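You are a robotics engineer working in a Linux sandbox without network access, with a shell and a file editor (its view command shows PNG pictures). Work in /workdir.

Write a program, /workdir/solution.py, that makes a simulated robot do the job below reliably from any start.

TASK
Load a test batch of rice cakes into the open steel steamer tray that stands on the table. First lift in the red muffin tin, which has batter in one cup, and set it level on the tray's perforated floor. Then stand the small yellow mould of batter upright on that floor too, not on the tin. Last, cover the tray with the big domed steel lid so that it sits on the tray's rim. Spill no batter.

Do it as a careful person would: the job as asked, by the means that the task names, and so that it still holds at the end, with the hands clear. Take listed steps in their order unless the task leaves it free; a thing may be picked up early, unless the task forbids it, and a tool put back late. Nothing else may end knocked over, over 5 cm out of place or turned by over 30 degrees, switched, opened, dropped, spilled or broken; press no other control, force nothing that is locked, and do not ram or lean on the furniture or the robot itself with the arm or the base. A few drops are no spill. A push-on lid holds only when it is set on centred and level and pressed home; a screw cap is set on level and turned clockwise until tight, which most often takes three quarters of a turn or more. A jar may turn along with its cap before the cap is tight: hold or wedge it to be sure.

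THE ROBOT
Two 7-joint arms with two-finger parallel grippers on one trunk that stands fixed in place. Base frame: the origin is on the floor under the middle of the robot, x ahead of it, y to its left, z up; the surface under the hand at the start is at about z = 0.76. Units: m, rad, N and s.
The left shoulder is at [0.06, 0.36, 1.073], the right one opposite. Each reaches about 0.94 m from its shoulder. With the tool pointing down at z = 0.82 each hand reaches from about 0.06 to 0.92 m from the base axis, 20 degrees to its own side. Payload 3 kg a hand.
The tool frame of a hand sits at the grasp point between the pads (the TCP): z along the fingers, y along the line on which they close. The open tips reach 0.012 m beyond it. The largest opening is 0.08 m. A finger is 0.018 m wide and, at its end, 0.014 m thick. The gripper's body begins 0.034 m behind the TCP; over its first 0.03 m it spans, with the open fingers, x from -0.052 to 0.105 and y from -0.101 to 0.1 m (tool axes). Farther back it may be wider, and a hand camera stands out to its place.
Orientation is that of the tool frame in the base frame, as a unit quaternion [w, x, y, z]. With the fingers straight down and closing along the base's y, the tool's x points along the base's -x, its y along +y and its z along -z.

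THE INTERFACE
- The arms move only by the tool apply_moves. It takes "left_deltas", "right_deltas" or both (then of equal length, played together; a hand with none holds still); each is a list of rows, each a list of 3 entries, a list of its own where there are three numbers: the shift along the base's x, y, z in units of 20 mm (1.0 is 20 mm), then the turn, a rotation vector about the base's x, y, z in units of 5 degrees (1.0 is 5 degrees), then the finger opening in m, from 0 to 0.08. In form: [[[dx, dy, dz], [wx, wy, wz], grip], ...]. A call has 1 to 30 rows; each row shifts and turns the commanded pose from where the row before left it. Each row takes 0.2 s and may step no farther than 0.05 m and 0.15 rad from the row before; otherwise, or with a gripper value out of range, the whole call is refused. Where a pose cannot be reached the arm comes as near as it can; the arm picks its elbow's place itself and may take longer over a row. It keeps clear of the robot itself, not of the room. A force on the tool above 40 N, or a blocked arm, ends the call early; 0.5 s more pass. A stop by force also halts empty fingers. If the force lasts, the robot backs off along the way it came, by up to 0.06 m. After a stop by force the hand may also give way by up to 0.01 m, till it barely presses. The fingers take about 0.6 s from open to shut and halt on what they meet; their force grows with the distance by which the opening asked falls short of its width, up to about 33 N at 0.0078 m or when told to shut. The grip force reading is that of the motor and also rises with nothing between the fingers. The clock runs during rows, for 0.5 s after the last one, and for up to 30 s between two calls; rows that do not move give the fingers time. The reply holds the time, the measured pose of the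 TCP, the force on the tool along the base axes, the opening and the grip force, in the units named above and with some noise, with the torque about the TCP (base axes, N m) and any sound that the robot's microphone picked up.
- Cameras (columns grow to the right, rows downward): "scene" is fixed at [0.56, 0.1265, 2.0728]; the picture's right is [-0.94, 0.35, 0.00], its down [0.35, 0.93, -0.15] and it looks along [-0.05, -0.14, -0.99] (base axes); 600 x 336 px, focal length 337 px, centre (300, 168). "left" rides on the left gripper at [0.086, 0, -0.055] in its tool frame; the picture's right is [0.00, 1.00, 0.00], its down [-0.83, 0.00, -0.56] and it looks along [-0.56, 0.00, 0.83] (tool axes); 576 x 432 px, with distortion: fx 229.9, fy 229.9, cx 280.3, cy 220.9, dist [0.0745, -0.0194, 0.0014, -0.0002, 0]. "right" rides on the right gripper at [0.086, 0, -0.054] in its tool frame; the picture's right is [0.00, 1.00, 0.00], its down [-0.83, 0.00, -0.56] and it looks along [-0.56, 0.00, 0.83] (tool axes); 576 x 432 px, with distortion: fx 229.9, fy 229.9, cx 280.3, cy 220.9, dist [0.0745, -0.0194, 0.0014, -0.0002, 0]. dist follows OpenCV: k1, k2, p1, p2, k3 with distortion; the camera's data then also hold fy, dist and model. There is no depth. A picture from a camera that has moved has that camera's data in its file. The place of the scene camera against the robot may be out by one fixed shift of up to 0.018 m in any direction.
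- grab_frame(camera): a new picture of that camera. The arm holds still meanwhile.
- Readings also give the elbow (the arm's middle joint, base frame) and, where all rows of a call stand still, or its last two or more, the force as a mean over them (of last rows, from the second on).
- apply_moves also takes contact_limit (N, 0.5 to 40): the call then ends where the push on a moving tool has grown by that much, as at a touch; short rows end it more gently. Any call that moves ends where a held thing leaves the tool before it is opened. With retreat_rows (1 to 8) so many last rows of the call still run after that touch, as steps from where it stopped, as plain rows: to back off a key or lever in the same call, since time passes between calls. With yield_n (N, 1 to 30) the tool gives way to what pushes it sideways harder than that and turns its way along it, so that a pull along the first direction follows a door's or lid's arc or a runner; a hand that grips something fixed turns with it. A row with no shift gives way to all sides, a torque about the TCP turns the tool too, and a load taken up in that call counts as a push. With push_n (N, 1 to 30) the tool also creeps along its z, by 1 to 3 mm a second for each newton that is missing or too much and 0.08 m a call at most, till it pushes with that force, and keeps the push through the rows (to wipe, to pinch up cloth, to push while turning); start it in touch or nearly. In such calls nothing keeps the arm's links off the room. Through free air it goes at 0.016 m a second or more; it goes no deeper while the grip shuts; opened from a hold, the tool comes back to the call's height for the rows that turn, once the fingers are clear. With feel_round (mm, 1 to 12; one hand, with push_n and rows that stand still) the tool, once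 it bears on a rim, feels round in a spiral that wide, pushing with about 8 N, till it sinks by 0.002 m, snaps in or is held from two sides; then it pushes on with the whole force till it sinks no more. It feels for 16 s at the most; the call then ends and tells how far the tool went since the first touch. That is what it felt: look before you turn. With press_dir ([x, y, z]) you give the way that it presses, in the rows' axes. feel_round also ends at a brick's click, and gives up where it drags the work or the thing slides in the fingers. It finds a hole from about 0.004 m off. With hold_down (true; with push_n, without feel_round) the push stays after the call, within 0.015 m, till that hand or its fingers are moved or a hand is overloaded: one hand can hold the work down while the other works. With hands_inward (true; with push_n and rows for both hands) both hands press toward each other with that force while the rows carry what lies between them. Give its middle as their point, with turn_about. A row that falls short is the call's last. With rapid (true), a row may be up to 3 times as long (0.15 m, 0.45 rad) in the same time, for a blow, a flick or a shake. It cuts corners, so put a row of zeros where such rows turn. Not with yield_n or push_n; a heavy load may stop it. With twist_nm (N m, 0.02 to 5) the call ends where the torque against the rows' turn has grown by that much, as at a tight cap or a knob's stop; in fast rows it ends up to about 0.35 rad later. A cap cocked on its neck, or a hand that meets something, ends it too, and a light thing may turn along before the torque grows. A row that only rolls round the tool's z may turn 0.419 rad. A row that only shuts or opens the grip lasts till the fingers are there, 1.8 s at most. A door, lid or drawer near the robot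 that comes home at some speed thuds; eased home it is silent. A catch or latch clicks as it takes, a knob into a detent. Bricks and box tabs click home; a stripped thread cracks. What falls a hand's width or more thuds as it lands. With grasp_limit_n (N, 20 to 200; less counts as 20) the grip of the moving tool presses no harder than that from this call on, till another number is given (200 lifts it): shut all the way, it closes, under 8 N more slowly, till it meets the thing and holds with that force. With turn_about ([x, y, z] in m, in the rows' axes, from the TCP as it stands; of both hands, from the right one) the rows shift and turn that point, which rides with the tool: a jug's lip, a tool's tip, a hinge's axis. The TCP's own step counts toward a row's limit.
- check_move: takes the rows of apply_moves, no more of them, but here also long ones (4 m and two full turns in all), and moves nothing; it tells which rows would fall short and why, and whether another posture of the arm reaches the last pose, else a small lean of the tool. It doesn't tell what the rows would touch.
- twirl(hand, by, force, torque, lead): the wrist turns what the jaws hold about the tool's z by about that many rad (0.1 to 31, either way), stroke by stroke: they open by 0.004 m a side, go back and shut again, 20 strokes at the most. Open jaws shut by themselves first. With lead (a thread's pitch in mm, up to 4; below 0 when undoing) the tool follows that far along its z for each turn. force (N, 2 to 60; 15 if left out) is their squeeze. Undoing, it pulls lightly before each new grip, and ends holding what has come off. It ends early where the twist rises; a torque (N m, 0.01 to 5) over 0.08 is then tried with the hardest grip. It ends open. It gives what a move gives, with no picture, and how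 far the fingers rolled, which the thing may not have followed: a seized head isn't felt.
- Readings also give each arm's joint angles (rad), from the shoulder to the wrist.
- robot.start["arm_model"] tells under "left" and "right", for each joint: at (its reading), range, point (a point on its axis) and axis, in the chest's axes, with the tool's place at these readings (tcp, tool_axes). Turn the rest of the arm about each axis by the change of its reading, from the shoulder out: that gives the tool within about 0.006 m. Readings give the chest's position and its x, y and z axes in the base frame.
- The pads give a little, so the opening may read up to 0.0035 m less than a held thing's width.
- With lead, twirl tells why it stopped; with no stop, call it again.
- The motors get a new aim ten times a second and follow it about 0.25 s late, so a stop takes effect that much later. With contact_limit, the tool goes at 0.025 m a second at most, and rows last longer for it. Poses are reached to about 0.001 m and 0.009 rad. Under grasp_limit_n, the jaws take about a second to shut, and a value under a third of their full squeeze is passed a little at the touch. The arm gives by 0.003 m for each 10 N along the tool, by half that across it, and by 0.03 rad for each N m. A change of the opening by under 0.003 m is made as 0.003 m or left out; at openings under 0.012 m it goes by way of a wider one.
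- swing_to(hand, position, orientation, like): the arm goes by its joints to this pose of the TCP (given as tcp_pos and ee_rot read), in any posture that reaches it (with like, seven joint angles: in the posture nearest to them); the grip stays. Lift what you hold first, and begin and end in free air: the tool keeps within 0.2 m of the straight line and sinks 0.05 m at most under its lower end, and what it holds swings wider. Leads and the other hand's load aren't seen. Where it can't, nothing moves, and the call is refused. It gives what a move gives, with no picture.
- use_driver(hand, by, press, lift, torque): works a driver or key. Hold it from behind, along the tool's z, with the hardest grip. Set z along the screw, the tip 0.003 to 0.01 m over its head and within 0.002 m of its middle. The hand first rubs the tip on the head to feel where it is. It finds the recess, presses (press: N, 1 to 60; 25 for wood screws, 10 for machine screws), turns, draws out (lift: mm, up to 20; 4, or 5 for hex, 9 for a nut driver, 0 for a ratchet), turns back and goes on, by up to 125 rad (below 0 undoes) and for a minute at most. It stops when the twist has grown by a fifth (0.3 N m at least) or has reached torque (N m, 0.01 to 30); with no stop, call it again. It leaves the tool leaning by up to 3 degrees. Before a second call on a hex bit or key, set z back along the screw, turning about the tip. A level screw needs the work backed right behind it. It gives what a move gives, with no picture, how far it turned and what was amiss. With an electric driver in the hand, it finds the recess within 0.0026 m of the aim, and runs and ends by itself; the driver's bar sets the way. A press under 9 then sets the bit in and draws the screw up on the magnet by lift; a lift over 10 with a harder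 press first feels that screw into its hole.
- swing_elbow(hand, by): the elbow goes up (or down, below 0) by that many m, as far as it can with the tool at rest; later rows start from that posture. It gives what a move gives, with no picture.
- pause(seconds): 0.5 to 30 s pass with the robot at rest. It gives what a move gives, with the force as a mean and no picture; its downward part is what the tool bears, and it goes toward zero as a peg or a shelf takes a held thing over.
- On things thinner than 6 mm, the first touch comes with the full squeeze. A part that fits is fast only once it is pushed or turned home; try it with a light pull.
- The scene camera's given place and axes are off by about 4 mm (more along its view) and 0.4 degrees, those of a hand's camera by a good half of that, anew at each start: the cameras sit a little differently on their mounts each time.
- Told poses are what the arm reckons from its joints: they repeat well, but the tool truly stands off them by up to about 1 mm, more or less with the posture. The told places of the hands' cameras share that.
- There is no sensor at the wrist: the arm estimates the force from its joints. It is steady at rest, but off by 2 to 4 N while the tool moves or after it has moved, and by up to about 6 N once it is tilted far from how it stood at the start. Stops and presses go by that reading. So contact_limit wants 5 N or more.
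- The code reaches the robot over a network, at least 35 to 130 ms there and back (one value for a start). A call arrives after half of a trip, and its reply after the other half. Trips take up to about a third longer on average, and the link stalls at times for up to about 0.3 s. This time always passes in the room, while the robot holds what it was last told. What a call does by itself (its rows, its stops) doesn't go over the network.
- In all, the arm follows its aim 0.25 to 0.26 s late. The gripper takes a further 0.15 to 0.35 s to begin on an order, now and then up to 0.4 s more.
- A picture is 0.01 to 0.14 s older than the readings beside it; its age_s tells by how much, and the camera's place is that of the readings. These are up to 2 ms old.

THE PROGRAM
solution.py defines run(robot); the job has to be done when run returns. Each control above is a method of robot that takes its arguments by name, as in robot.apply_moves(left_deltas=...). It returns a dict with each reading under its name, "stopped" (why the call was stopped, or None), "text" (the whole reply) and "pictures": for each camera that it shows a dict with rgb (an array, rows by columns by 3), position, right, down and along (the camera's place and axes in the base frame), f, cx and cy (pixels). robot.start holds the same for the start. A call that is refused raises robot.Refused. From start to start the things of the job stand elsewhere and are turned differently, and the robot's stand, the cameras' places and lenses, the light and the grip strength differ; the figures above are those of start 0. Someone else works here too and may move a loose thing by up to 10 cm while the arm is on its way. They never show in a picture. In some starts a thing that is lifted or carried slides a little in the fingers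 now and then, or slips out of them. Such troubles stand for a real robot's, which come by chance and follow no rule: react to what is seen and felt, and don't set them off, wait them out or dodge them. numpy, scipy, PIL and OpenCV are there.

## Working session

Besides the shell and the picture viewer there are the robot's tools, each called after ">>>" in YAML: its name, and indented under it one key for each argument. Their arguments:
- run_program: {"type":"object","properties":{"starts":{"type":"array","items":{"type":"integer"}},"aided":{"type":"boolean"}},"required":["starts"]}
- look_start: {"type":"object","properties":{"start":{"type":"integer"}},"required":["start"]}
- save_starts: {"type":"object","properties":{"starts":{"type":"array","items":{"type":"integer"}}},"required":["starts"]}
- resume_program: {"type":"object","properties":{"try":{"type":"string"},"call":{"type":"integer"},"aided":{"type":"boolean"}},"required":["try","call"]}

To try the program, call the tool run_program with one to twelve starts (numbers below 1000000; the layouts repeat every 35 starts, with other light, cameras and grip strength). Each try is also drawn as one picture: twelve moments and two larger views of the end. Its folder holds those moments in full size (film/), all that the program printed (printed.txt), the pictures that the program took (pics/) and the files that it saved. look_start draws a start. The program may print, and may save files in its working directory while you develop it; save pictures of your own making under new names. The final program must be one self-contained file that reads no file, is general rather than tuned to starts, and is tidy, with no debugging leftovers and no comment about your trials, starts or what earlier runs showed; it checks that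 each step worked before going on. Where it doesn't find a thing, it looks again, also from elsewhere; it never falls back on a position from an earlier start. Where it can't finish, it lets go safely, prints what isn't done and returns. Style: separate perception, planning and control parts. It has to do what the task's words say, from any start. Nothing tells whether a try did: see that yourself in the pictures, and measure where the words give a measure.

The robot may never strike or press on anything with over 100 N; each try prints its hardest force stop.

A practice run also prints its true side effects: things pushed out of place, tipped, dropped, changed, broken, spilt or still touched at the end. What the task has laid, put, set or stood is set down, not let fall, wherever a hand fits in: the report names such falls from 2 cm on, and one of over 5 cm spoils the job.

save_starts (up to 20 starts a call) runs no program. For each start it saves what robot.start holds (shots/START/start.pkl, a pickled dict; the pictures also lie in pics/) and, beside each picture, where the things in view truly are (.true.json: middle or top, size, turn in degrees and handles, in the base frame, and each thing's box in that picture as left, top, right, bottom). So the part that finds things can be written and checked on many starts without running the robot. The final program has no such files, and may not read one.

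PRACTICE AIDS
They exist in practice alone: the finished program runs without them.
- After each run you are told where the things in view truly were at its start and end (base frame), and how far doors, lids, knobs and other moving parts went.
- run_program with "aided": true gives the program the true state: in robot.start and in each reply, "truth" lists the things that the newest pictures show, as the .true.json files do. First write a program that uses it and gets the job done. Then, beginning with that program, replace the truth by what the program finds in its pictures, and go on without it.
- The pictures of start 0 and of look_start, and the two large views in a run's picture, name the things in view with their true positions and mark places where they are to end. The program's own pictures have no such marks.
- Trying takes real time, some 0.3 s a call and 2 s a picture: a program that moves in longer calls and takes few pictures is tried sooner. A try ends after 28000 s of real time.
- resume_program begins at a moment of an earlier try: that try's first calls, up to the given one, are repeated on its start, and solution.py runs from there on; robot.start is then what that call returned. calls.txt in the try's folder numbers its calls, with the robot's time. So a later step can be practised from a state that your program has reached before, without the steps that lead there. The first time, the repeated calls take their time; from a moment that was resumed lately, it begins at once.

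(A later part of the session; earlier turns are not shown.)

>>> run_program:
  starts: [1,2,6,9,14,17]
  aided: true

```text
start 1: the program ran to its end; ended at 152 s after 85 calls; force stops 0; side effects: none; picture: runs/012_start1/film.png
truly, at the start (base frame, m): spare muffin tin middle [0.36, -0.28, 0.776], turned 0.0 degrees; upper steamer tray top [0.72, -0.1, 0.763], turned -70.0 degrees; puto mould middle [0.346, -0.05, 0.775], turned 160.0 degrees; steamer lid middle [0.47, 0.3, 0.874], turned -90.0 degrees; rim of the upper steamer tray top [0.72, -0.1, 0.866], turned -78.0 degrees; anthurium leaf middle [0.912, -0.454, 1.012], turned to 0.1 degrees (shut -25.0, open 35.0); upper steamer tray middle [0.72, -0.1, 0.85], turned -70.0 degrees; anthurium flower middle [1.035, -0.378, 1.143], turned to -0.0 degrees (shut -25.0, open 35.0); anthurium leaf middle [1.021, -0.305, 0.998], turned to 0.0 degrees (shut -25.0, open 35.0); anthurium flower middle [0.976, -0.507, 1.108], turned to 0.0 degrees (shut -25.0, open 35.0); anthurium leaf middle [1.062, -0.337, 1.096], turned to 0.0 degrees (shut -25.0, open 35.0)
truly, at the end (base frame, m): steamer lid middle [0.718, -0.102, 0.984], turned -34.0 degrees; anthurium leaf middle [0.912, -0.454, 1.012], turned to 0.1 degrees (shut -25.0, open 35.0); upper steamer tray middle [0.72, -0.1, 0.85], turned -70.0 degrees; anthurium flower middle [1.035, -0.378, 1.143], turned to -0.0 degrees (shut -25.0, open 35.0); anthurium flower middle [0.976, -0.507, 1.108], turned to 0.0 degrees (shut -25.0, open 35.0); anthurium leaf middle [1.021, -0.305, 0.998], turned to 0.0 degrees (shut -25.0, open 35.0); anthurium leaf middle [1.062, -0.337, 1.096], turned to 0.0 degrees (shut -25.0, open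 35.0)
truly, parts that move: anthurium leaf turns from -25 (shut) to 35 (open) degrees: 0.1 at the start, 0.1 to 0.1 on the way, 0.1 at the end; anthurium flower turns from -25 (shut) to 35 (open) degrees: -0 at the start, -0 to -0 on the way, -0 at the end; anthurium leaf turns from -25 (shut) to 35 (open) degrees: 0 at the start, 0 to 0 on the way, 0 at the end; anthurium flower turns from -25 (shut) to 35 (open) degrees: 0 at the start, 0 to 0 on the way, 0 at the end; anthurium leaf turns from -25 (shut) to 35 (open) degrees: 0 at the start, 0 to 0 on the way, 0 at the end; anthurium leaf turns from -25 (shut) to 35 (open) degrees: 0 at the start, 0 to 0.1 on the way, 0.1 at the end; anthurium leaf turns from -25 (shut) to 35 (open) degrees: 0.1 at the start, 0.1 to 0.1 on the way, 0.1 at the end; anthurium leaf turns from -25 (shut) to 35 (open) degrees: 0.1 at the start, 0.1 to 0.1 on the way, 0.1 at the end
  124.8 l 9 [0.4513, 0.3691, 1.183] w 0.0137 F [-0.4, 0.4, -6.4] q [-0.2, -0.4, -0.1, 2.3, 0.7, 1.6, -2.0] 
   125.6 r 1 [0.5867, -0.407, 1.196] w 0.0796 F [-1.3, -1.7, -0.6] q [-0.1, -0.1, 0.0, 1.9, -0.0, 1.4, -1.2] 
   PIC 20 right cover.check_tray
      TRUTH r lid ([0.452, 0.37, 1.078], 0, [[0.451, 0.37, 1.183]]) -90.0
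      TRAY None None
   133.9 l 30 [0.7025, -0.0719, 1.1838] w 0.0137 F [0.3, 1.1, -7.0] q [0.3, 0.3, 0.3, 1.6, -0.1, 0.4, -0.0] 
   135.1 l 2 [0.7197, -0.1011, 1.1829] w 0.0137 F [-0.6, 1.0, -4.9] q [0.4, 0.4, 0.2, 1.5, -0.2, 0.4, 0.1] 
   136.7 l 4 [0.7199, -0.1009, 1.1229] w 0.0137 F [0.6, 0.9, -5.7] q [0.5, 0.5, 0.2, 1.6, -0.2, 0.3, 0.1] 
   138.7 r 7 [0.6405, -0.2736, 1.1828] w 0.0796 F [-3.2, -0.9, -0.2] q [-0.0, -0.1, -0.0, 2.0, 0.8, 1.0, -1.5] 
   PIC 21 left cover.seat_lid.see_held_lid
      TRUTH r lid ([0.72, -0.1, 1.019], 0, [[0.719, -0.1, 1.123]]) -34.0
   PIC 22 right cover.seat_lid.see_held_lid
      TRUTH r lid ([0.719, -0.1, 1.019], 0, [[0.719, -0.1, 1.123]]) -34.0
      FIT r lid 1 sup 0.97 [0.7194, -0.1008, 1.1225] yaw -34.7 tilt 0.38 up [-0.19, 0.33] ERR [0.4, -0.8, -0.5] skirtERR [1.2, -2.1]
      FIT r lid 1 sup 0.70 [0.7194, -0.1008, 1.1225] yaw -34.7 tilt 0.64 up [-0.59, -0.25] ERR [0.4, -0.8, -0.5] skirtERR [2.7, 0.1]
   140.2 l 1 [0.7189, -0.1016, 1.1236] w 0.0137 F [-0.3, 0.1, -5.4] q [0.5, 0.5, 0.2, 1.6, -0.2, 0.3, 0.1] 
   143.3 l 12 [0.7184, -0.1019, 1.0881] w 0.0137 F [0.5, -0.1, -1.9] q [0.5, 0.5, 0.2, 1.6, -0.2, 0.2, 0.2] stopped in row 12 (left hand): the force on the tool changed by as much as was asked; the 
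   145.7 l 1 [0.7185, -0.1022, 1.0879] w 0.0601 F [0.9, 0.0, 0.6] q [0.5, 0.5, 0.2, 1.6, -0.2, 0.2, 0.2] 
   147.3 l 4 [0.6721, -0.0702, 1.1436] w 0.0601 F [-0.5, 0.2, 1.3] q [0.4, 0.3, 0.2, 1.8, -0.2, 0.3, 0.1] 
   148.5 l 3 [0.7313, 0.0218, 1.1585] w 0.0601 F [-0.1, 0.2, 0.7] q [0.2, 0.3, 0.3, 1.8, 0.1, 0.3, -0.2] 
   PIC 23 left cover.see_lid
      TRUTH r lid ([0.718, -0.102, 0.984], 0, [[0.718, -0.102, 1.088]]) -34.0
   150.5 l 6 [0.6068, -0.1569, 1.1578] w 0.0601 F [-0.9, 0.4, 0.9] q [0.6, 0.3, 0.1, 1.8, -0.4, 0.3, 0.5] 
   PIC 24 left cover.see_lid
   151.4 r 1 [0.6403, -0.2738, 1.1826] w 0.0796 F [-2.6, -0.7, -0.2] q [-0.0, -0.1, -0.0, 2.0, 0.8, 1.0, -1.5] 
   PIC 25 right cover.see_lid
      FIT r lid 3 sup 1.00 [0.7187, -0.1007, 1.0876] yaw -34.6 tilt 0.28 up [0.28, 0.05] ERR [0.7, 1.3, -0.4] skirtERR [-0.3, 1.1]
Done: the tin and the mould stand in the tray, and the lid sits on its rim.

start 2: the program ran to its end; ended at 154 s after 85 calls; force stops 0; side effects: none; picture: runs/012_start2/film.png
truly, at the start (base frame, m): spare muffin tin middle [0.41, -0.33, 0.776], turned 0.0 degrees; upper steamer tray top [0.77, -0.15, 0.763], turned -70.0 degrees; puto mould middle [0.364, -0.047, 0.775], turned -80.0 degrees; steamer lid middle [0.52, 0.25, 0.874], turned -90.0 degrees; rim of the upper steamer tray top [0.77, -0.15, 0.866], turned -78.0 degrees; anthurium leaf middle [0.962, -0.503, 1.012], turned to 0.1 degrees (shut -25.0, open 35.0)
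truly, at the end (base frame, m): steamer lid middle [0.77, -0.149, 0.984], turned -36.0 degrees; upper steamer tray middle [0.77, -0.15, 0.85], turned -70.0 degrees; anthurium leaf middle [0.962, -0.503, 1.012], turned to 0.1 degrees (shut -25.0, open 35.0); anthurium flower middle [1.085, -0.428, 1.143], turned to -0.0 degrees (shut -25.0, open 35.0); anthurium flower middle [1.026, -0.557, 1.108], turned to 0.0 degrees (shut -25.0, open 35.0); anthurium leaf middle [1.071, -0.354, 0.998], turned to 0.0 degrees (shut -25.0, open 35.0); anthurium leaf middle [1.112, -0.387, 1.096], turned to 0.0 degrees (shut -25.0, open 35.0)
truly, parts that move: anthurium leaf turns from -25 (shut) to 35 (open) degrees: 0.1 at the start, 0.1 to 0.1 on the way, 0.1 at the end; anthurium leaf turns from -25 (shut) to 35 (open) degrees: 0.1 at the start, 0.1 to 0.1 on the way, 0.1 at the end; anthurium leaf turns from -25 (shut) to 35 (open) degrees: 0 at the start, 0 to 0 on the way, 0 at the end; anthurium leaf turns from -25 (shut) to 35 (open) degrees: 0 at the start, 0 to 0 on the way, 0 at the end; anthurium flower turns from -25 (shut) to 35 (open) degrees: -0 at the start, -0 to -0 on the way, 0 at the end; anthurium leaf turns from -25 (shut) to 35 (open) degrees: 0.1 at the start, 0.1 to 0.1 on the way, 0.1 at the end; anthurium leaf turns from -25 (shut) to 35 (open) degrees: 0.1 at the start, 0.1 to 0.1 on the way, 0.1 at the end; anthurium's soil slides from 0 (shut) to 1 (open) mm: -0 at the start, -0 to -0 on the way, -0 at the end
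 0.0135 F [-0.1, -2.6, -5.3] q [-0.4, -0.2, 0.2, 2.5, 0.9, 1.2, -2.2] 
   126.4 l 9 [0.4813, 0.3065, 1.1824] w 0.0135 F [-0.3, -1.9, -5.3] q [-0.4, -0.4, 0.1, 2.3, 0.8, 1.5, -2.0] 
   127.3 r 1 [0.6114, -0.4432, 1.1954] w 0.08 F [-0.1, 0.4, 0.4] q [-0.2, -0.0, 0.0, 1.8, 0.0, 1.4, -1.2] 
   PIC 20 right cover.check_tray
      TRUTH r lid ([0.481, 0.304, 1.078], 0, [[0.481, 0.305, 1.183]]) -90.0
      TRAY None None
   135.5 l 30 [0.7514, -0.1216, 1.1836] w 0.0135 F [-0.1, -3.3, -7.1] q [0.4, 0.6, 0.3, 1.3, -0.1, 0.5, -0.0] 
   136.6 l 2 [0.7691, -0.1505, 1.183] w 0.0135 F [0.5, -2.3, -7.1] q [0.5, 0.7, 0.2, 1.0, -0.2, 0.6, 0.1] 
   138.2 l 4 [0.7698, -0.1503, 1.1227] w 0.0135 F [0.5, -2.7, -6.4] q [0.5, 0.8, 0.2, 1.1, -0.2, 0.5, 0.1] 
   140.4 r 7 [0.6875, -0.3211, 1.1826] w 0.08 F [-1.5, -1.2, -1.2] q [-0.1, 0.1, 0.0, 1.8, 0.8, 1.1, -1.5] 
   PIC 21 left cover.seat_lid.see_held_lid
      TRUTH r lid ([0.771, -0.151, 1.019], 0, [[0.77, -0.151, 1.123]]) -36.0
   PIC 22 right cover.seat_lid.see_held_lid
      FIT r lid 1 sup 0.99 [0.7699, -0.1509, 1.1226] yaw -35.7 tilt 0.45 up [-0.35, 0.28] ERR [-0.1, 0.1, -0.4] skirtERR [-0.9, -1.0]
      FIT r lid 1 sup 0.77 [0.7699, -0.1509, 1.1226] yaw -35.7 tilt 0.45 up [-0.34, 0.3] ERR [-0.1, 0.1, -0.4] skirtERR [-0.9, -1.0]
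   142.0 l 1 [0.7687, -0.1472, 1.1231] w 0.0135 F [-0.1, -3.5, -6.7] q [0.5, 0.7, 0.2, 1.2, -0.2, 0.5, 0.1] 
   145.1 l 12 [0.7689, -0.1479, 1.0879] w 0.0135 F [0.5, -3.9, -5.1] q [0.5, 0.8, 0.2, 1.2, -0.2, 0.4, 0.1] stopped in row 12 (left hand): the force on the tool changed by as much as was asked; the 
   147.3 l 1 [0.7682, -0.1482, 1.0869] w 0.0597 F [0.5, -3.4, -0.1] q [0.5, 0.8, 0.2, 1.2, -0.2, 0.4, 0.1] 
   148.7 l 4 [0.7215, -0.1152, 1.1431] w 0.0597 F [1.0, -3.0, -0.7] q [0.5, 0.5, 0.2, 1.5, -0.2, 0.4, 0.1] 
   150.0 l 3 [0.7841, -0.0243, 1.159] w 0.0597 F [0.7, -3.5, -0.6] q [0.2, 0.5, 0.3, 1.4, -0.0, 0.4, -0.1] 
   PIC 23 left cover.see_lid
      TRUTH r lid ([0.77, -0.149, 0.984], 0, [[0.77, -0.149, 1.088]]) -36.0
   152.1 l 6 [0.6567, -0.202, 1.1574] w 0.0597 F [0.5, -2.5, -0.1] q [0.7, 0.5, 0.1, 1.4, -0.3, 0.4, 0.4] 
   PIC 24 left cover.see_lid
   153.2 r 1 [0.6887, -0.3206, 1.182] w 0.08 F [0.4, -0.1, -0.4] q [-0.1, 0.1, 0.0, 1.8, 0.8, 1.1, -1.5] 
   PIC 25 right cover.see_lid
      FIT r lid 3 sup 1.00 [0.7699, -0.1471, 1.0874] yaw -35.6 tilt 0.05 up [0.01, 0.05] ERR [-0.1, 1.9, -0.6] skirtERR [-0.1, 1.7]
Done: the tin and the mould stand in the tray, and the lid sits on its rim.

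start 6: the program ran to its end; ended at 158 s after 85 calls; force stops 0; side effects: none; picture: runs/012_start6/film.png
truly, at the start (base frame, m): spare muffin tin middle [0.36, -0.33, 0.776], turned 0.0 degrees; upper steamer tray top [0.72, -0.15, 0.763], turned -70.0 degrees; puto mould middle [0.295, -0.142, 0.775], turned -97.0 degrees; steamer lid middle [0.47, 0.25, 0.874], turned -90.0 degrees; rim of the upper steamer tray top [0.72, -0.15, 0.866], turned -78.0 degrees; upper steamer tray middle [0.72, -0.15, 0.85], turned -70.0 degrees
truly, at the end (base frame, m): steamer lid middle [0.721, -0.151, 0.984], turned -38.0 degrees; upper steamer tray middle [0.72, -0.15, 0.85], turned -70.0 degrees; anthurium leaf middle [0.912, -0.503, 1.012], turned to 0.1 degrees (shut -25.0, open 35.0); anthurium flower middle [1.035, -0.428, 1.143], turned to -0.0 degrees (shut -25.0, open 35.0); anthurium flower middle [0.976, -0.557, 1.108], turned to 0.0 degrees (shut -25.0, open 35.0); anthurium leaf middle [1.021, -0.354, 0.998], turned to 0.0 degrees (shut -25.0, open 35.0); anthurium leaf middle [1.062, -0.387, 1.096], turned to 0.0 degrees (shut -25.0, open 35.0)
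truly, parts that move: anthurium leaf turns from -25 (shut) to 35 (open) degrees: 0.1 at the start, 0.1 to 0.1 on the way, 0.1 at the end; anthurium leaf turns from -25 (shut) to 35 (open) degrees: 0 at the start, 0 to 0 on the way, 0 at the end; anthurium leaf turns from -25 (shut) to 35 (open) degrees: 0 at the start, 0 to 0 on the way, 0 at the end; anthurium flower turns from -25 (shut) to 35 (open) degrees: -0 at the start, -0 to -0 on the way, 0 at the end; anthurium leaf turns from -25 (shut) to 35 (open) degrees: 0.1 at the start, 0.1 to 0.1 on the way, 0.1 at the end; anthurium leaf turns from -25 (shut) to 35 (open) degrees: 0.1 at the start, 0.1 to 0.1 on the way, 0.1 at the end; anthurium leaf turns from -25 (shut) to 35 (open) degrees: 0.1 at the start, 0.1 to 0.1 on the way, 0.1 at the end; anthurium's soil slides from 0 (shut) to 1 (open) mm: -0 at the start, -0 to -0 on the way, -0 at the end
 F [-0.9, -3.6, -5.9] q [-0.1, -0.3, -0.1, 2.6, 0.8, 1.2, -2.2] 
   131.8 l 9 [0.4469, 0.315, 1.1844] w 0.0135 F [-0.6, -3.2, -7.1] q [-0.1, -0.5, -0.1, 2.4, 0.7, 1.5, -1.9] 
   132.6 r 1 [0.5667, -0.4475, 1.1964] w 0.0799 F [-1.0, -2.5, 0.6] q [0.8, -0.3, -0.9, 1.9, -0.2, 1.4, -1.1] 
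   PIC 20 right cover.check_tray
      TRUTH r lid ([0.447, 0.315, 1.08], 0, [[0.447, 0.315, 1.184]]) -90.0
      TRAY None None
   140.3 l 30 [0.7046, -0.1193, 1.1837] w 0.0135 F [1.0, -2.9, -4.0] q [0.4, 0.4, 0.2, 1.5, -0.1, 0.4, -0.1] 
   141.4 l 2 [0.7217, -0.1495, 1.1845] w 0.0135 F [2.1, -1.7, -4.6] q [0.5, 0.6, 0.2, 1.3, -0.1, 0.5, 0.1] 
   142.9 l 4 [0.722, -0.149, 1.1229] w 0.0135 F [2.4, -2.8, -4.0] q [0.5, 0.6, 0.2, 1.4, -0.2, 0.4, 0.1] 
   145.0 r 7 [0.632, -0.3185, 1.1819] w 0.0799 F [-0.8, -2.4, 0.8] q [1.1, -0.3, -1.1, 2.1, 0.5, 0.9, -1.3] 
   PIC 21 left cover.seat_lid.see_held_lid
      TRUTH r lid ([0.723, -0.149, 1.018], 0, [[0.723, -0.149, 1.123]]) -38.0
   PIC 22 right cover.seat_lid.see_held_lid
      FIT r lid 1 sup 0.99 [0.7227, -0.1501, 1.1228] yaw -38.0 tilt 0.22 up [0.17, -0.13] ERR [-0.3, -1.1, -0.2] skirtERR [-1.0, -0.6]
      FIT r lid 1 sup 0.97 [0.7227, -0.1501, 1.1228] yaw -38.0 tilt 0.26 up [0.08, -0.25] ERR [-0.3, -1.1, -0.2] skirtERR [-0.6, -0.2]
   146.5 l 1 [0.7204, -0.1504, 1.1226] w 0.0135 F [1.6, -2.7, -4.6] q [0.5, 0.6, 0.2, 1.4, -0.2, 0.4, 0.1] 
   149.5 l 12 [0.7199, -0.1504, 1.0877] w 0.0135 F [2.2, -2.9, -2.5] q [0.5, 0.6, 0.1, 1.5, -0.2, 0.3, 0.1] stopped in row 12 (left hand): the force on the tool changed by as much as was asked; the 
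   151.0 l 1 [0.7194, -0.1504, 1.0879] w 0.0601 F [2.2, -3.2, 2.4] q [0.6, 0.6, 0.1, 1.5, -0.2, 0.3, 0.1] 
   152.5 l 4 [0.6745, -0.1149, 1.1439] w 0.0601 F [1.6, -3.3, 1.3] q [0.5, 0.4, 0.2, 1.7, -0.2, 0.3, 0.1] 
   154.5 l 3 [0.7404, -0.0274, 1.1582] w 0.0601 F [2.3, -3.3, 1.2] q [0.3, 0.4, 0.3, 1.6, 0.0, 0.4, -0.2] 
   PIC 23 left cover.see_lid
      TRUTH r lid ([0.721, -0.151, 0.984], 0, [[0.721, -0.151, 1.088]]) -38.0
   156.5 l 6 [0.6054, -0.1996, 1.1577] w 0.0601 F [1.6, -3.3, 2.0] q [0.7, 0.4, 0.1, 1.6, -0.3, 0.4, 0.4] 
   PIC 24 left cover.see_lid
   157.5 r 1 [0.632, -0.3193, 1.1818] w 0.0799 F [-1.0, -0.8, 1.1] q [1.1, -0.3, -1.1, 2.1, 0.5, 0.9, -1.3] 
   PIC 25 right cover.see_lid
      FIT r lid 3 sup 0.99 [0.7211, -0.1504, 1.0875] yaw -38.0 tilt 0.08 up [-0.01, 0.08] ERR [0.1, 0.6, -0.5] skirtERR [0.1, 0.3]
Done: the tin and the mould stand in the tray, and the lid sits on its rim.

start 9: the program ran to its end; ended at 148 s after 85 calls; force stops 0; side effects: none; picture: runs/012_start9/film.png
truly, at the start (base frame, m): spare muffin tin middle [0.36, -0.28, 0.776], turned 0.0 degrees; upper steamer tray top [0.72, -0.1, 0.763], turned -70.0 degrees; puto mould middle [0.343, -0.001, 0.775], turned -8.0 degrees; steamer lid middle [0.47, 0.3, 0.874], turned -90.0 degrees; rim of the upper steamer tray top [0.72, -0.1, 0.866], turned -78.0 degrees; anthurium leaf middle [0.912, -0.453, 1.012], turned to 0.1 degrees (shut -25.0, open 35.0)
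truly, at the end (base frame, m): steamer lid middle [0.72, -0.101, 0.984], turned -35.0 degrees; anthurium leaf middle [0.912, -0.453, 1.012], turned to 0.1 degrees (shut -25.0, open 35.0); upper steamer tray middle [0.72, -0.1, 0.85], turned -70.0 degrees; anthurium flower middle [1.035, -0.378, 1.143], turned to -0.0 degrees (shut -25.0, open 35.0); anthurium flower middle [0.976, -0.507, 1.108], turned to 0.0 degrees (shut -25.0, open 35.0); anthurium leaf middle [1.021, -0.304, 0.998], turned to 0.0 degrees (shut -25.0, open 35.0); anthurium leaf middle [1.062, -0.337, 1.096], turned to 0.0 degrees (shut -25.0, open 35.0)
truly, parts that move: anthurium leaf turns from -25 (shut) to 35 (open) degrees: 0.1 at the start, 0.1 to 0.1 on the way, 0.1 at the end; anthurium leaf turns from -25 (shut) to 35 (open) degrees: 0.1 at the start, 0.1 to 0.1 on the way, 0.1 at the end; anthurium leaf turns from -25 (shut) to 35 (open) degrees: 0 at the start, 0 to 0 on the way, 0 at the end; anthurium leaf turns from -25 (shut) to 35 (open) degrees: 0 at the start, 0 to 0 on the way, 0 at the end; anthurium flower turns from -25 (shut) to 35 (open) degrees: -0 at the start, -0 to -0 on the way, -0 at the end; anthurium leaf turns from -25 (shut) to 35 (open) degrees: 0.1 at the start, 0.1 to 0.1 on the way, 0.1 at the end; anthurium leaf turns from -25 (shut) to 35 (open) degrees: 0.1 at the start, 0.1 to 0.1 on the way, 0.1 at the end; anthurium flower turns from -25 (shut) to 35 (open) degrees: 0 at the start, 0 to 0 on the way, 0 at the end
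3.4 l 9 [0.4489, 0.3677, 1.1833] w 0.0135 F [0.4, -1.7, -7.2] q [-0.2, -0.4, -0.2, 2.3, 0.7, 1.6, -2.0] 
   124.2 r 1 [0.5863, -0.4075, 1.1962] w 0.0799 F [-0.3, 0.9, 1.4] q [-0.2, -0.1, 0.1, 1.9, 0.0, 1.4, -1.3] 
   PIC 20 right cover.check_tray
      TRUTH r lid ([0.45, 0.371, 1.079], 0, [[0.449, 0.37, 1.184]]) -90.0
      TRAY None None
   131.6 l 30 [0.7043, -0.073, 1.183] w 0.0135 F [0.3, -1.0, -5.7] q [0.4, 0.3, 0.2, 1.6, -0.0, 0.4, -0.1] 
   132.6 l 2 [0.7211, -0.1019, 1.183] w 0.0135 F [-0.5, -1.4, -6.0] q [0.5, 0.4, 0.2, 1.5, -0.2, 0.4, 0.1] 
   134.0 l 4 [0.7217, -0.1022, 1.1225] w 0.0135 F [0.5, -1.2, -5.9] q [0.5, 0.5, 0.1, 1.6, -0.2, 0.3, 0.1] 
   136.0 r 7 [0.6408, -0.2728, 1.1813] w 0.0799 F [-1.3, 1.2, 0.7] q [-0.1, -0.1, 0.1, 2.0, 0.8, 1.0, -1.5] 
   PIC 21 left cover.seat_lid.see_held_lid
      TRUTH r lid ([0.72, -0.1, 1.019], 1, [[0.721, -0.101, 1.124]]) -35.0
   PIC 22 right cover.seat_lid.see_held_lid
      TRUTH r lid ([0.721, -0.1, 1.019], 1, [[0.721, -0.101, 1.124]]) -35.0
      FIT r lid 1 sup 0.97 [0.7202, -0.1016, 1.1231] yaw -34.8 tilt 0.25 up [-0.19, -0.15] ERR [-0.8, -0.6, -0.9] skirtERR [-0.1, -2.1]
      FIT r lid 1 sup 0.77 [0.7202, -0.1016, 1.1231] yaw -34.8 tilt 0.08 up [-0.07, 0.03] ERR [-0.8, -0.6, -0.9] skirtERR [-0.5, -2.8]
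   137.4 l 1 [0.7211, -0.1016, 1.1232] w 0.0135 F [0.4, -1.8, -6.6] q [0.5, 0.5, 0.1, 1.6, -0.2, 0.3, 0.1] 
   140.4 l 12 [0.7209, -0.102, 1.0872] w 0.0135 F [-1.2, -1.6, -3.5] q [0.5, 0.5, 0.1, 1.6, -0.2, 0.2, 0.1] stopped in row 12 (left hand): the force on the tool changed by as much as was asked; the 
   142.0 l 1 [0.7211, -0.1021, 1.0874] w 0.0599 F [-0.6, -1.6, 0.3] q [0.5, 0.5, 0.1, 1.6, -0.2, 0.2, 0.1] 
   143.4 l 4 [0.674, -0.0693, 1.1433] w 0.0599 F [0.3, -2.0, 0.2] q [0.4, 0.3, 0.2, 1.8, -0.2, 0.2, 0.1] 
   145.4 l 3 [0.7344, 0.0212, 1.1586] w 0.0599 F [-0.6, -1.2, -0.8] q [0.2, 0.3, 0.3, 1.8, 0.1, 0.3, -0.2] 
   PIC 23 left cover.see_lid
      TRUTH r lid ([0.72, -0.101, 0.984], 0, [[0.72, -0.101, 1.088]]) -35.0
   147.3 l 6 [0.6092, -0.1575, 1.1575] w 0.0599 F [0.9, -0.7, 0.3] q [0.7, 0.3, 0.1, 1.8, -0.4, 0.3, 0.5] 
   PIC 24 left cover.see_lid
   148.2 r 1 [0.64, -0.2734, 1.183] w 0.0799 F [-2.2, 0.2, 0.4] q [-0.1, -0.1, 0.1, 2.0, 0.8, 1.0, -1.5] 
   PIC 25 right cover.see_lid
      FIT r lid 3 sup 1.00 [0.7199, -0.1015, 1.0872] yaw -34.6 tilt 0.18 up [0.12, 0.14] ERR [-0.1, -0.5, -0.8] skirtERR [-0.5, -1.1]
Done: the tin and the mould stand in the tray, and the lid sits on its rim.

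start 14: the program crashed; ended at 72 s after 44 calls; force stops 2, the hardest at 40 N; side effects: tin spare tipped; spare muffin tin was let fall 5 cm into its place; picture: runs/012_start14/film.png
truly, at the start (base frame, m): spare muffin tin middle [0.36, -0.23, 0.776], turned 0.0 degrees; upper steamer tray top [0.72, -0.05, 0.763], turned -70.0 degrees; puto mould middle [0.314, 0.066, 0.775], turned -171.0 degrees; steamer lid middle [0.47, 0.35, 0.874], turned -90.0 degrees; rim of the upper steamer tray top [0.72, -0.05, 0.866], turned -78.0 degrees; upper steamer tray middle [0.72, -0.05, 0.85], turned -70.0 degrees
truly, at the end (base frame, m): spare muffin tin middle [0.485, -0.174, 0.853], turned -33.0 degrees; upper steamer tray top [0.729, -0.044, 0.763], turned -70.0 degrees; puto mould middle [0.314, 0.066, 0.775], turned -171.0 degrees; steamer lid middle [0.47, 0.35, 0.874], turned -90.0 degrees; rim of the upper steamer tray top [0.729, -0.044, 0.866], turned -78.0 degrees; part-topped muffin tin middle [0.64, -0.502, 0.776], turned 127.0 degrees; upper steamer tray middle [0.729, -0.044, 0.85], turned -70.0 degrees
truly, parts that move: anthurium leaf turns from -25 (shut) to 35 (open) degrees: 0 at the start, 0 to 0 on the way, 0 at the end; anthurium leaf turns from -25 (shut) to 35 (open) degrees: 0 at the start, 0 to 0 on the way, 0 at the end; anthurium leaf turns from -25 (shut) to 35 (open) degrees: 0.1 at the start, 0.1 to 0.1 on the way, 0.1 at the end; anthurium leaf turns from -25 (shut) to 35 (open) degrees: 0 at the start, 0 to 0 on the way, 0 at the end; anthurium flower turns from -25 (shut) to 35 (open) degrees: -0 at the start, -0 to -0 on the way, -0 at the end; anthurium leaf turns from -25 (shut) to 35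 (open) degrees: 0.1 at the start, 0.1 to 0.1 on the way, 0.1 at the end; anthurium leaf turns from -25 (shut) to 35 (open) degrees: 0.1 at the start, 0.1 to 0.1 on the way, 0.1 at the end; anthurium flower turns from -25 (shut) to 35 (open) degrees: 0 at the start, 0 to 0 on the way, 0 at the end
 q [0.2, -0.5, 0.3, 2.9, 0.2, 0.7, -1.3] 
   65.4 l 1 [0.6443, 0.2756, 1.1962] w 0.0799 F [-0.8, 0.2, -0.6] q [0.1, 0.1, 0.1, 1.6, -0.0, 1.4, -1.2] 
   PIC 12 left load.check_tray
      TRUTH n tin ([0.36, -0.229, 0.932], 0, None) 0.0
      TRAY 88 [0.7204, -0.0501, 0.76] yaw -9.9 tilt 0.00 up [0.0, 0.0] ERR [0.4, -0.1, -0.0]
   69.1 r 24 [0.5037, -0.1715, 0.9376] w 0.028 F [-0.8, 1.0, 0.1] q [0.0, 0.0, 0.4, 2.4, -0.0, 0.7, -0.7] stopped in row 11 (right hand): the force on the tool passed its limit at 40 N (the readin
While setting the tin on the tray's floor: the right arm was stopped: stopped in row 11 (right hand): the force on the tool passed its limit at 40 N (the readings are from after the stop); the commanded pose is now the measured one.
   71.7 r 10 [0.3607, -0.2285, 0.9371] w 0.0 F [-0.3, -0.2, -1.8] q [0.2, -0.5, 0.3, 2.9, 0.2, 0.7, -1.3] 
Traceback (most recent call last):
  File "solution.py", line 1226, in run
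    if step():
       ~~~~^^
  File "solution.py", line 1018, in <lambda>
    ("setting the tin on the tray's floor", lambda: self.load(TIN)),
                                                    ~~~~~~~~~^^^^^
  File "solution.py", line 1093, in load
    arm.move(transfer.release.at_height(transfer.carry_z), CARRY)
    ~~~~~~~~^^^^^^^^^^^^^^^^^^^^^^^^^^^^^^^^^^^^^^^^^^^^^^^^^^^^^
  File "solution.py", line 955, in move
    raise Setback(f"the {self.side} arm was stopped: {stop}")
<run_path>.Setback: the right arm was stopped: stopped in row 11 (right hand): the force on the tool passed its limit at 40 N (the readings are from after the stop); the commanded pose is now the measured one

During handling of the above exception, another exception occurred:

Traceback (most recent call last):
  File "solution.py", line 1293, in run
    _SPY.append(_Spy(robot)); _run(_SPY[0])
                              ~~~~^^^^^^^^^
  File "solution.py", line 1230, in run
    job.free_hands()
    ~~~~~~~~~~~~~~^^
  File "solution.py", line 1212, in free_hands
    arm.move(at_level := self.came_from.at_height(arm.pose.p[2]), CARRY)
    ~~~~~~~~^^^^^^^^^^^^^^^^^^^^^^^^^^^^^^^^^^^^^^^^^^^^^^^^^^^^^^^^^^^^
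  File "solution.py", line 953, in move
    raise Setback("it slipped out of the fingers")
<run_path>.Setback: it slipped out of the fingers

start 17: the program ran to its end; ended at 143 s after 86 calls; force stops 0; side effects: none; picture: runs/012_start17/film.png
truly, at the start (base frame, m): spare muffin tin middle [0.36, -0.23, 0.776], turned 0.0 degrees; upper steamer tray top [0.72, -0.05, 0.763], turned -70.0 degrees; puto mould middle [0.33, 0.071, 0.775], turned -109.0 degrees; steamer lid middle [0.47, 0.35, 0.874], turned -90.0 degrees; rim of the upper steamer tray top [0.72, -0.05, 0.866], turned -78.0 degrees; anthurium leaf middle [0.912, -0.403, 1.012], turned to 0.1 degrees (shut -25.0, open 35.0); anthurium flower middle [0.976, -0.457, 1.108], turned to 0.0 degrees (shut -25.0, open 35.0); anthurium flower middle [1.035, -0.328, 1.143], turned to -0.0 degrees (shut -25.0, open 35.0)
truly, at the end (base frame, m): steamer lid middle [0.722, -0.053, 0.984], turned -32.0 degrees; anthurium leaf middle [0.912, -0.403, 1.012], turned to 0.1 degrees (shut -25.0, open 35.0); upper steamer tray middle [0.72, -0.05, 0.85], turned -70.0 degrees; anthurium flower middle [1.035, -0.328, 1.143], turned to -0.0 degrees (shut -25.0, open 35.0); anthurium flower middle [0.976, -0.457, 1.108], turned to 0.0 degrees (shut -25.0, open 35.0); anthurium leaf middle [1.021, -0.254, 0.998], turned to 0.0 degrees (shut -25.0, open 35.0); anthurium leaf middle [1.062, -0.287, 1.096], turned to 0.0 degrees (shut -25.0, open 35.0)
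truly, parts that move: anthurium leaf turns from -25 (shut) to 35 (open) degrees: 0.1 at the start, 0 to 0.1 on the way, 0 at the end; anthurium flower turns from -25 (shut) to 35 (open) degrees: 0 at the start, 0 to 0 on the way, 0 at the end; anthurium flower turns from -25 (shut) to 35 (open) degrees: -0 at the start, -0 to -0 on the way, -0 at the end; anthurium leaf turns from -25 (shut) to 35 (open) degrees: 0 at the start, 0 to 0 on the way, 0 at the end; anthurium leaf turns from -25 (shut) to 35 (open) degrees: 0.1 at the start, 0.1 to 0.1 on the way, 0.1 at the end; anthurium leaf turns from -25 (shut) to 35 (open) degrees: 0 at the start, 0 to 0 on the way, 0 at the end; anthurium leaf turns from -25 (shut) to 35 (open) degrees: 0.1 at the start, 0.1 to 0.1 on the way, 0.1 at the end; anthurium leaf turns from -25 (shut) to 35 (open) degrees: 0.1 at the start, 0.1 to 0.1 on the way, 0.1 at the end
 
   119.7 l 9 [0.4457, 0.4155, 1.1827] w 0.0133 F [2.4, 0.3, -5.4] q [-0.3, -0.4, -0.2, 2.2, 0.6, 1.6, -2.1] 
   120.5 r 1 [0.6067, -0.3652, 1.1953] w 0.0795 F [-0.7, -0.6, 1.3] q [-0.3, -0.1, 0.3, 1.8, 0.0, 1.4, -1.2] 
   PIC 20 right cover.check_tray
      TRUTH r lid ([0.446, 0.415, 1.077], 0, [[0.446, 0.415, 1.182]]) -90.0
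      TRAY None None
   127.9 l 30 [0.7041, -0.0226, 1.183] w 0.0133 F [0.9, 2.8, -6.6] q [0.2, 0.3, 0.3, 1.8, -0.0, 0.3, -0.1] 
   128.9 l 2 [0.7219, -0.0515, 1.1831] w 0.0133 F [0.8, 1.9, -6.8] q [0.3, 0.4, 0.2, 1.6, -0.2, 0.4, 0.1] 
   130.3 l 4 [0.7213, -0.0517, 1.122] w 0.0133 F [-0.3, 2.7, -3.9] q [0.4, 0.4, 0.2, 1.7, -0.2, 0.3, 0.1] 
   132.3 r 7 [0.6497, -0.2273, 1.1819] w 0.0795 F [-0.8, 1.1, 3.3] q [-0.3, -0.0, 0.3, 2.0, 0.8, 1.0, -1.5] 
   PIC 21 left cover.seat_lid.see_held_lid
      TRUTH r lid ([0.721, -0.051, 1.014], 1, [[0.721, -0.052, 1.119]]) -32.0
   PIC 22 right cover.seat_lid.see_held_lid
      TRUTH r lid ([0.721, -0.05, 1.014], 1, [[0.722, -0.052, 1.119]]) -32.0
      FIT r lid 1 sup 0.99 [0.7216, -0.0521, 1.1181] yaw -31.9 tilt 0.64 up [0.55, -0.33] ERR [-0.4, -0.1, -0.9] skirtERR [-0.4, -3.0]
      FIT r lid 1 sup 0.93 [0.7216, -0.0521, 1.1181] yaw -31.9 tilt 0.74 up [0.35, -0.65] ERR [-0.4, -0.1, -0.9] skirtERR [0.3, -1.8]
   133.6 l 1 [0.7217, -0.0528, 1.1223] w 0.0133 F [-0.1, 3.0, -4.2] q [0.4, 0.4, 0.2, 1.7, -0.2, 0.3, 0.2] 
   136.5 l 11 [0.7215, -0.0531, 1.0916] w 0.0133 F [1.5, 2.2, -3.4] q [0.4, 0.4, 0.2, 1.7, -0.2, 0.2, 0.2] stopped in row 11 (left hand): the force on the tool changed by as much as was asked; the 
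   137.7 l 1 [0.7218, -0.0532, 1.0915] w 0.06 F [2.0, 2.2, 0.1] q [0.4, 0.4, 0.2, 1.7, -0.2, 0.2, 0.2] 
   139.1 l 4 [0.6735, -0.0228, 1.1478] w 0.06 F [2.7, 2.1, 1.0] q [0.3, 0.2, 0.2, 1.9, -0.2, 0.2, 0.1] 
   140.3 l 3 [0.7276, 0.0707, 1.1581] w 0.06 F [1.2, 2.0, 1.2] q [0.1, 0.2, 0.4, 1.9, 0.2, 0.3, -0.3] 
   PIC 23 left cover.see_lid
      TRUTH r lid ([0.722, -0.053, 0.984], 0, [[0.722, -0.053, 1.088]]) -32.0
   142.1 l 6 [0.6137, -0.113, 1.1582] w 0.06 F [0.8, 2.9, -0.7] q [0.5, 0.2, 0.2, 1.9, -0.4, 0.3, 0.5] 
   PIC 24 left cover.see_lid
   143.0 r 1 [0.6495, -0.2275, 1.1821] w 0.0795 F [-0.2, -0.5, 1.9] q [-0.3, -0.0, 0.3, 2.0, 0.8, 1.0, -1.5] 
   PIC 25 right cover.see_lid
      FIT r lid 3 sup 1.00 [0.7219, -0.0532, 1.0875] yaw -32.1 tilt 0.06 up [0.04, -0.05] ERR [-0.1, -0.2, -0.5] skirtERR [-0.2, 0.0]
Done: the tin and the mould stand in the tray, and the lid sits on its rim.
```

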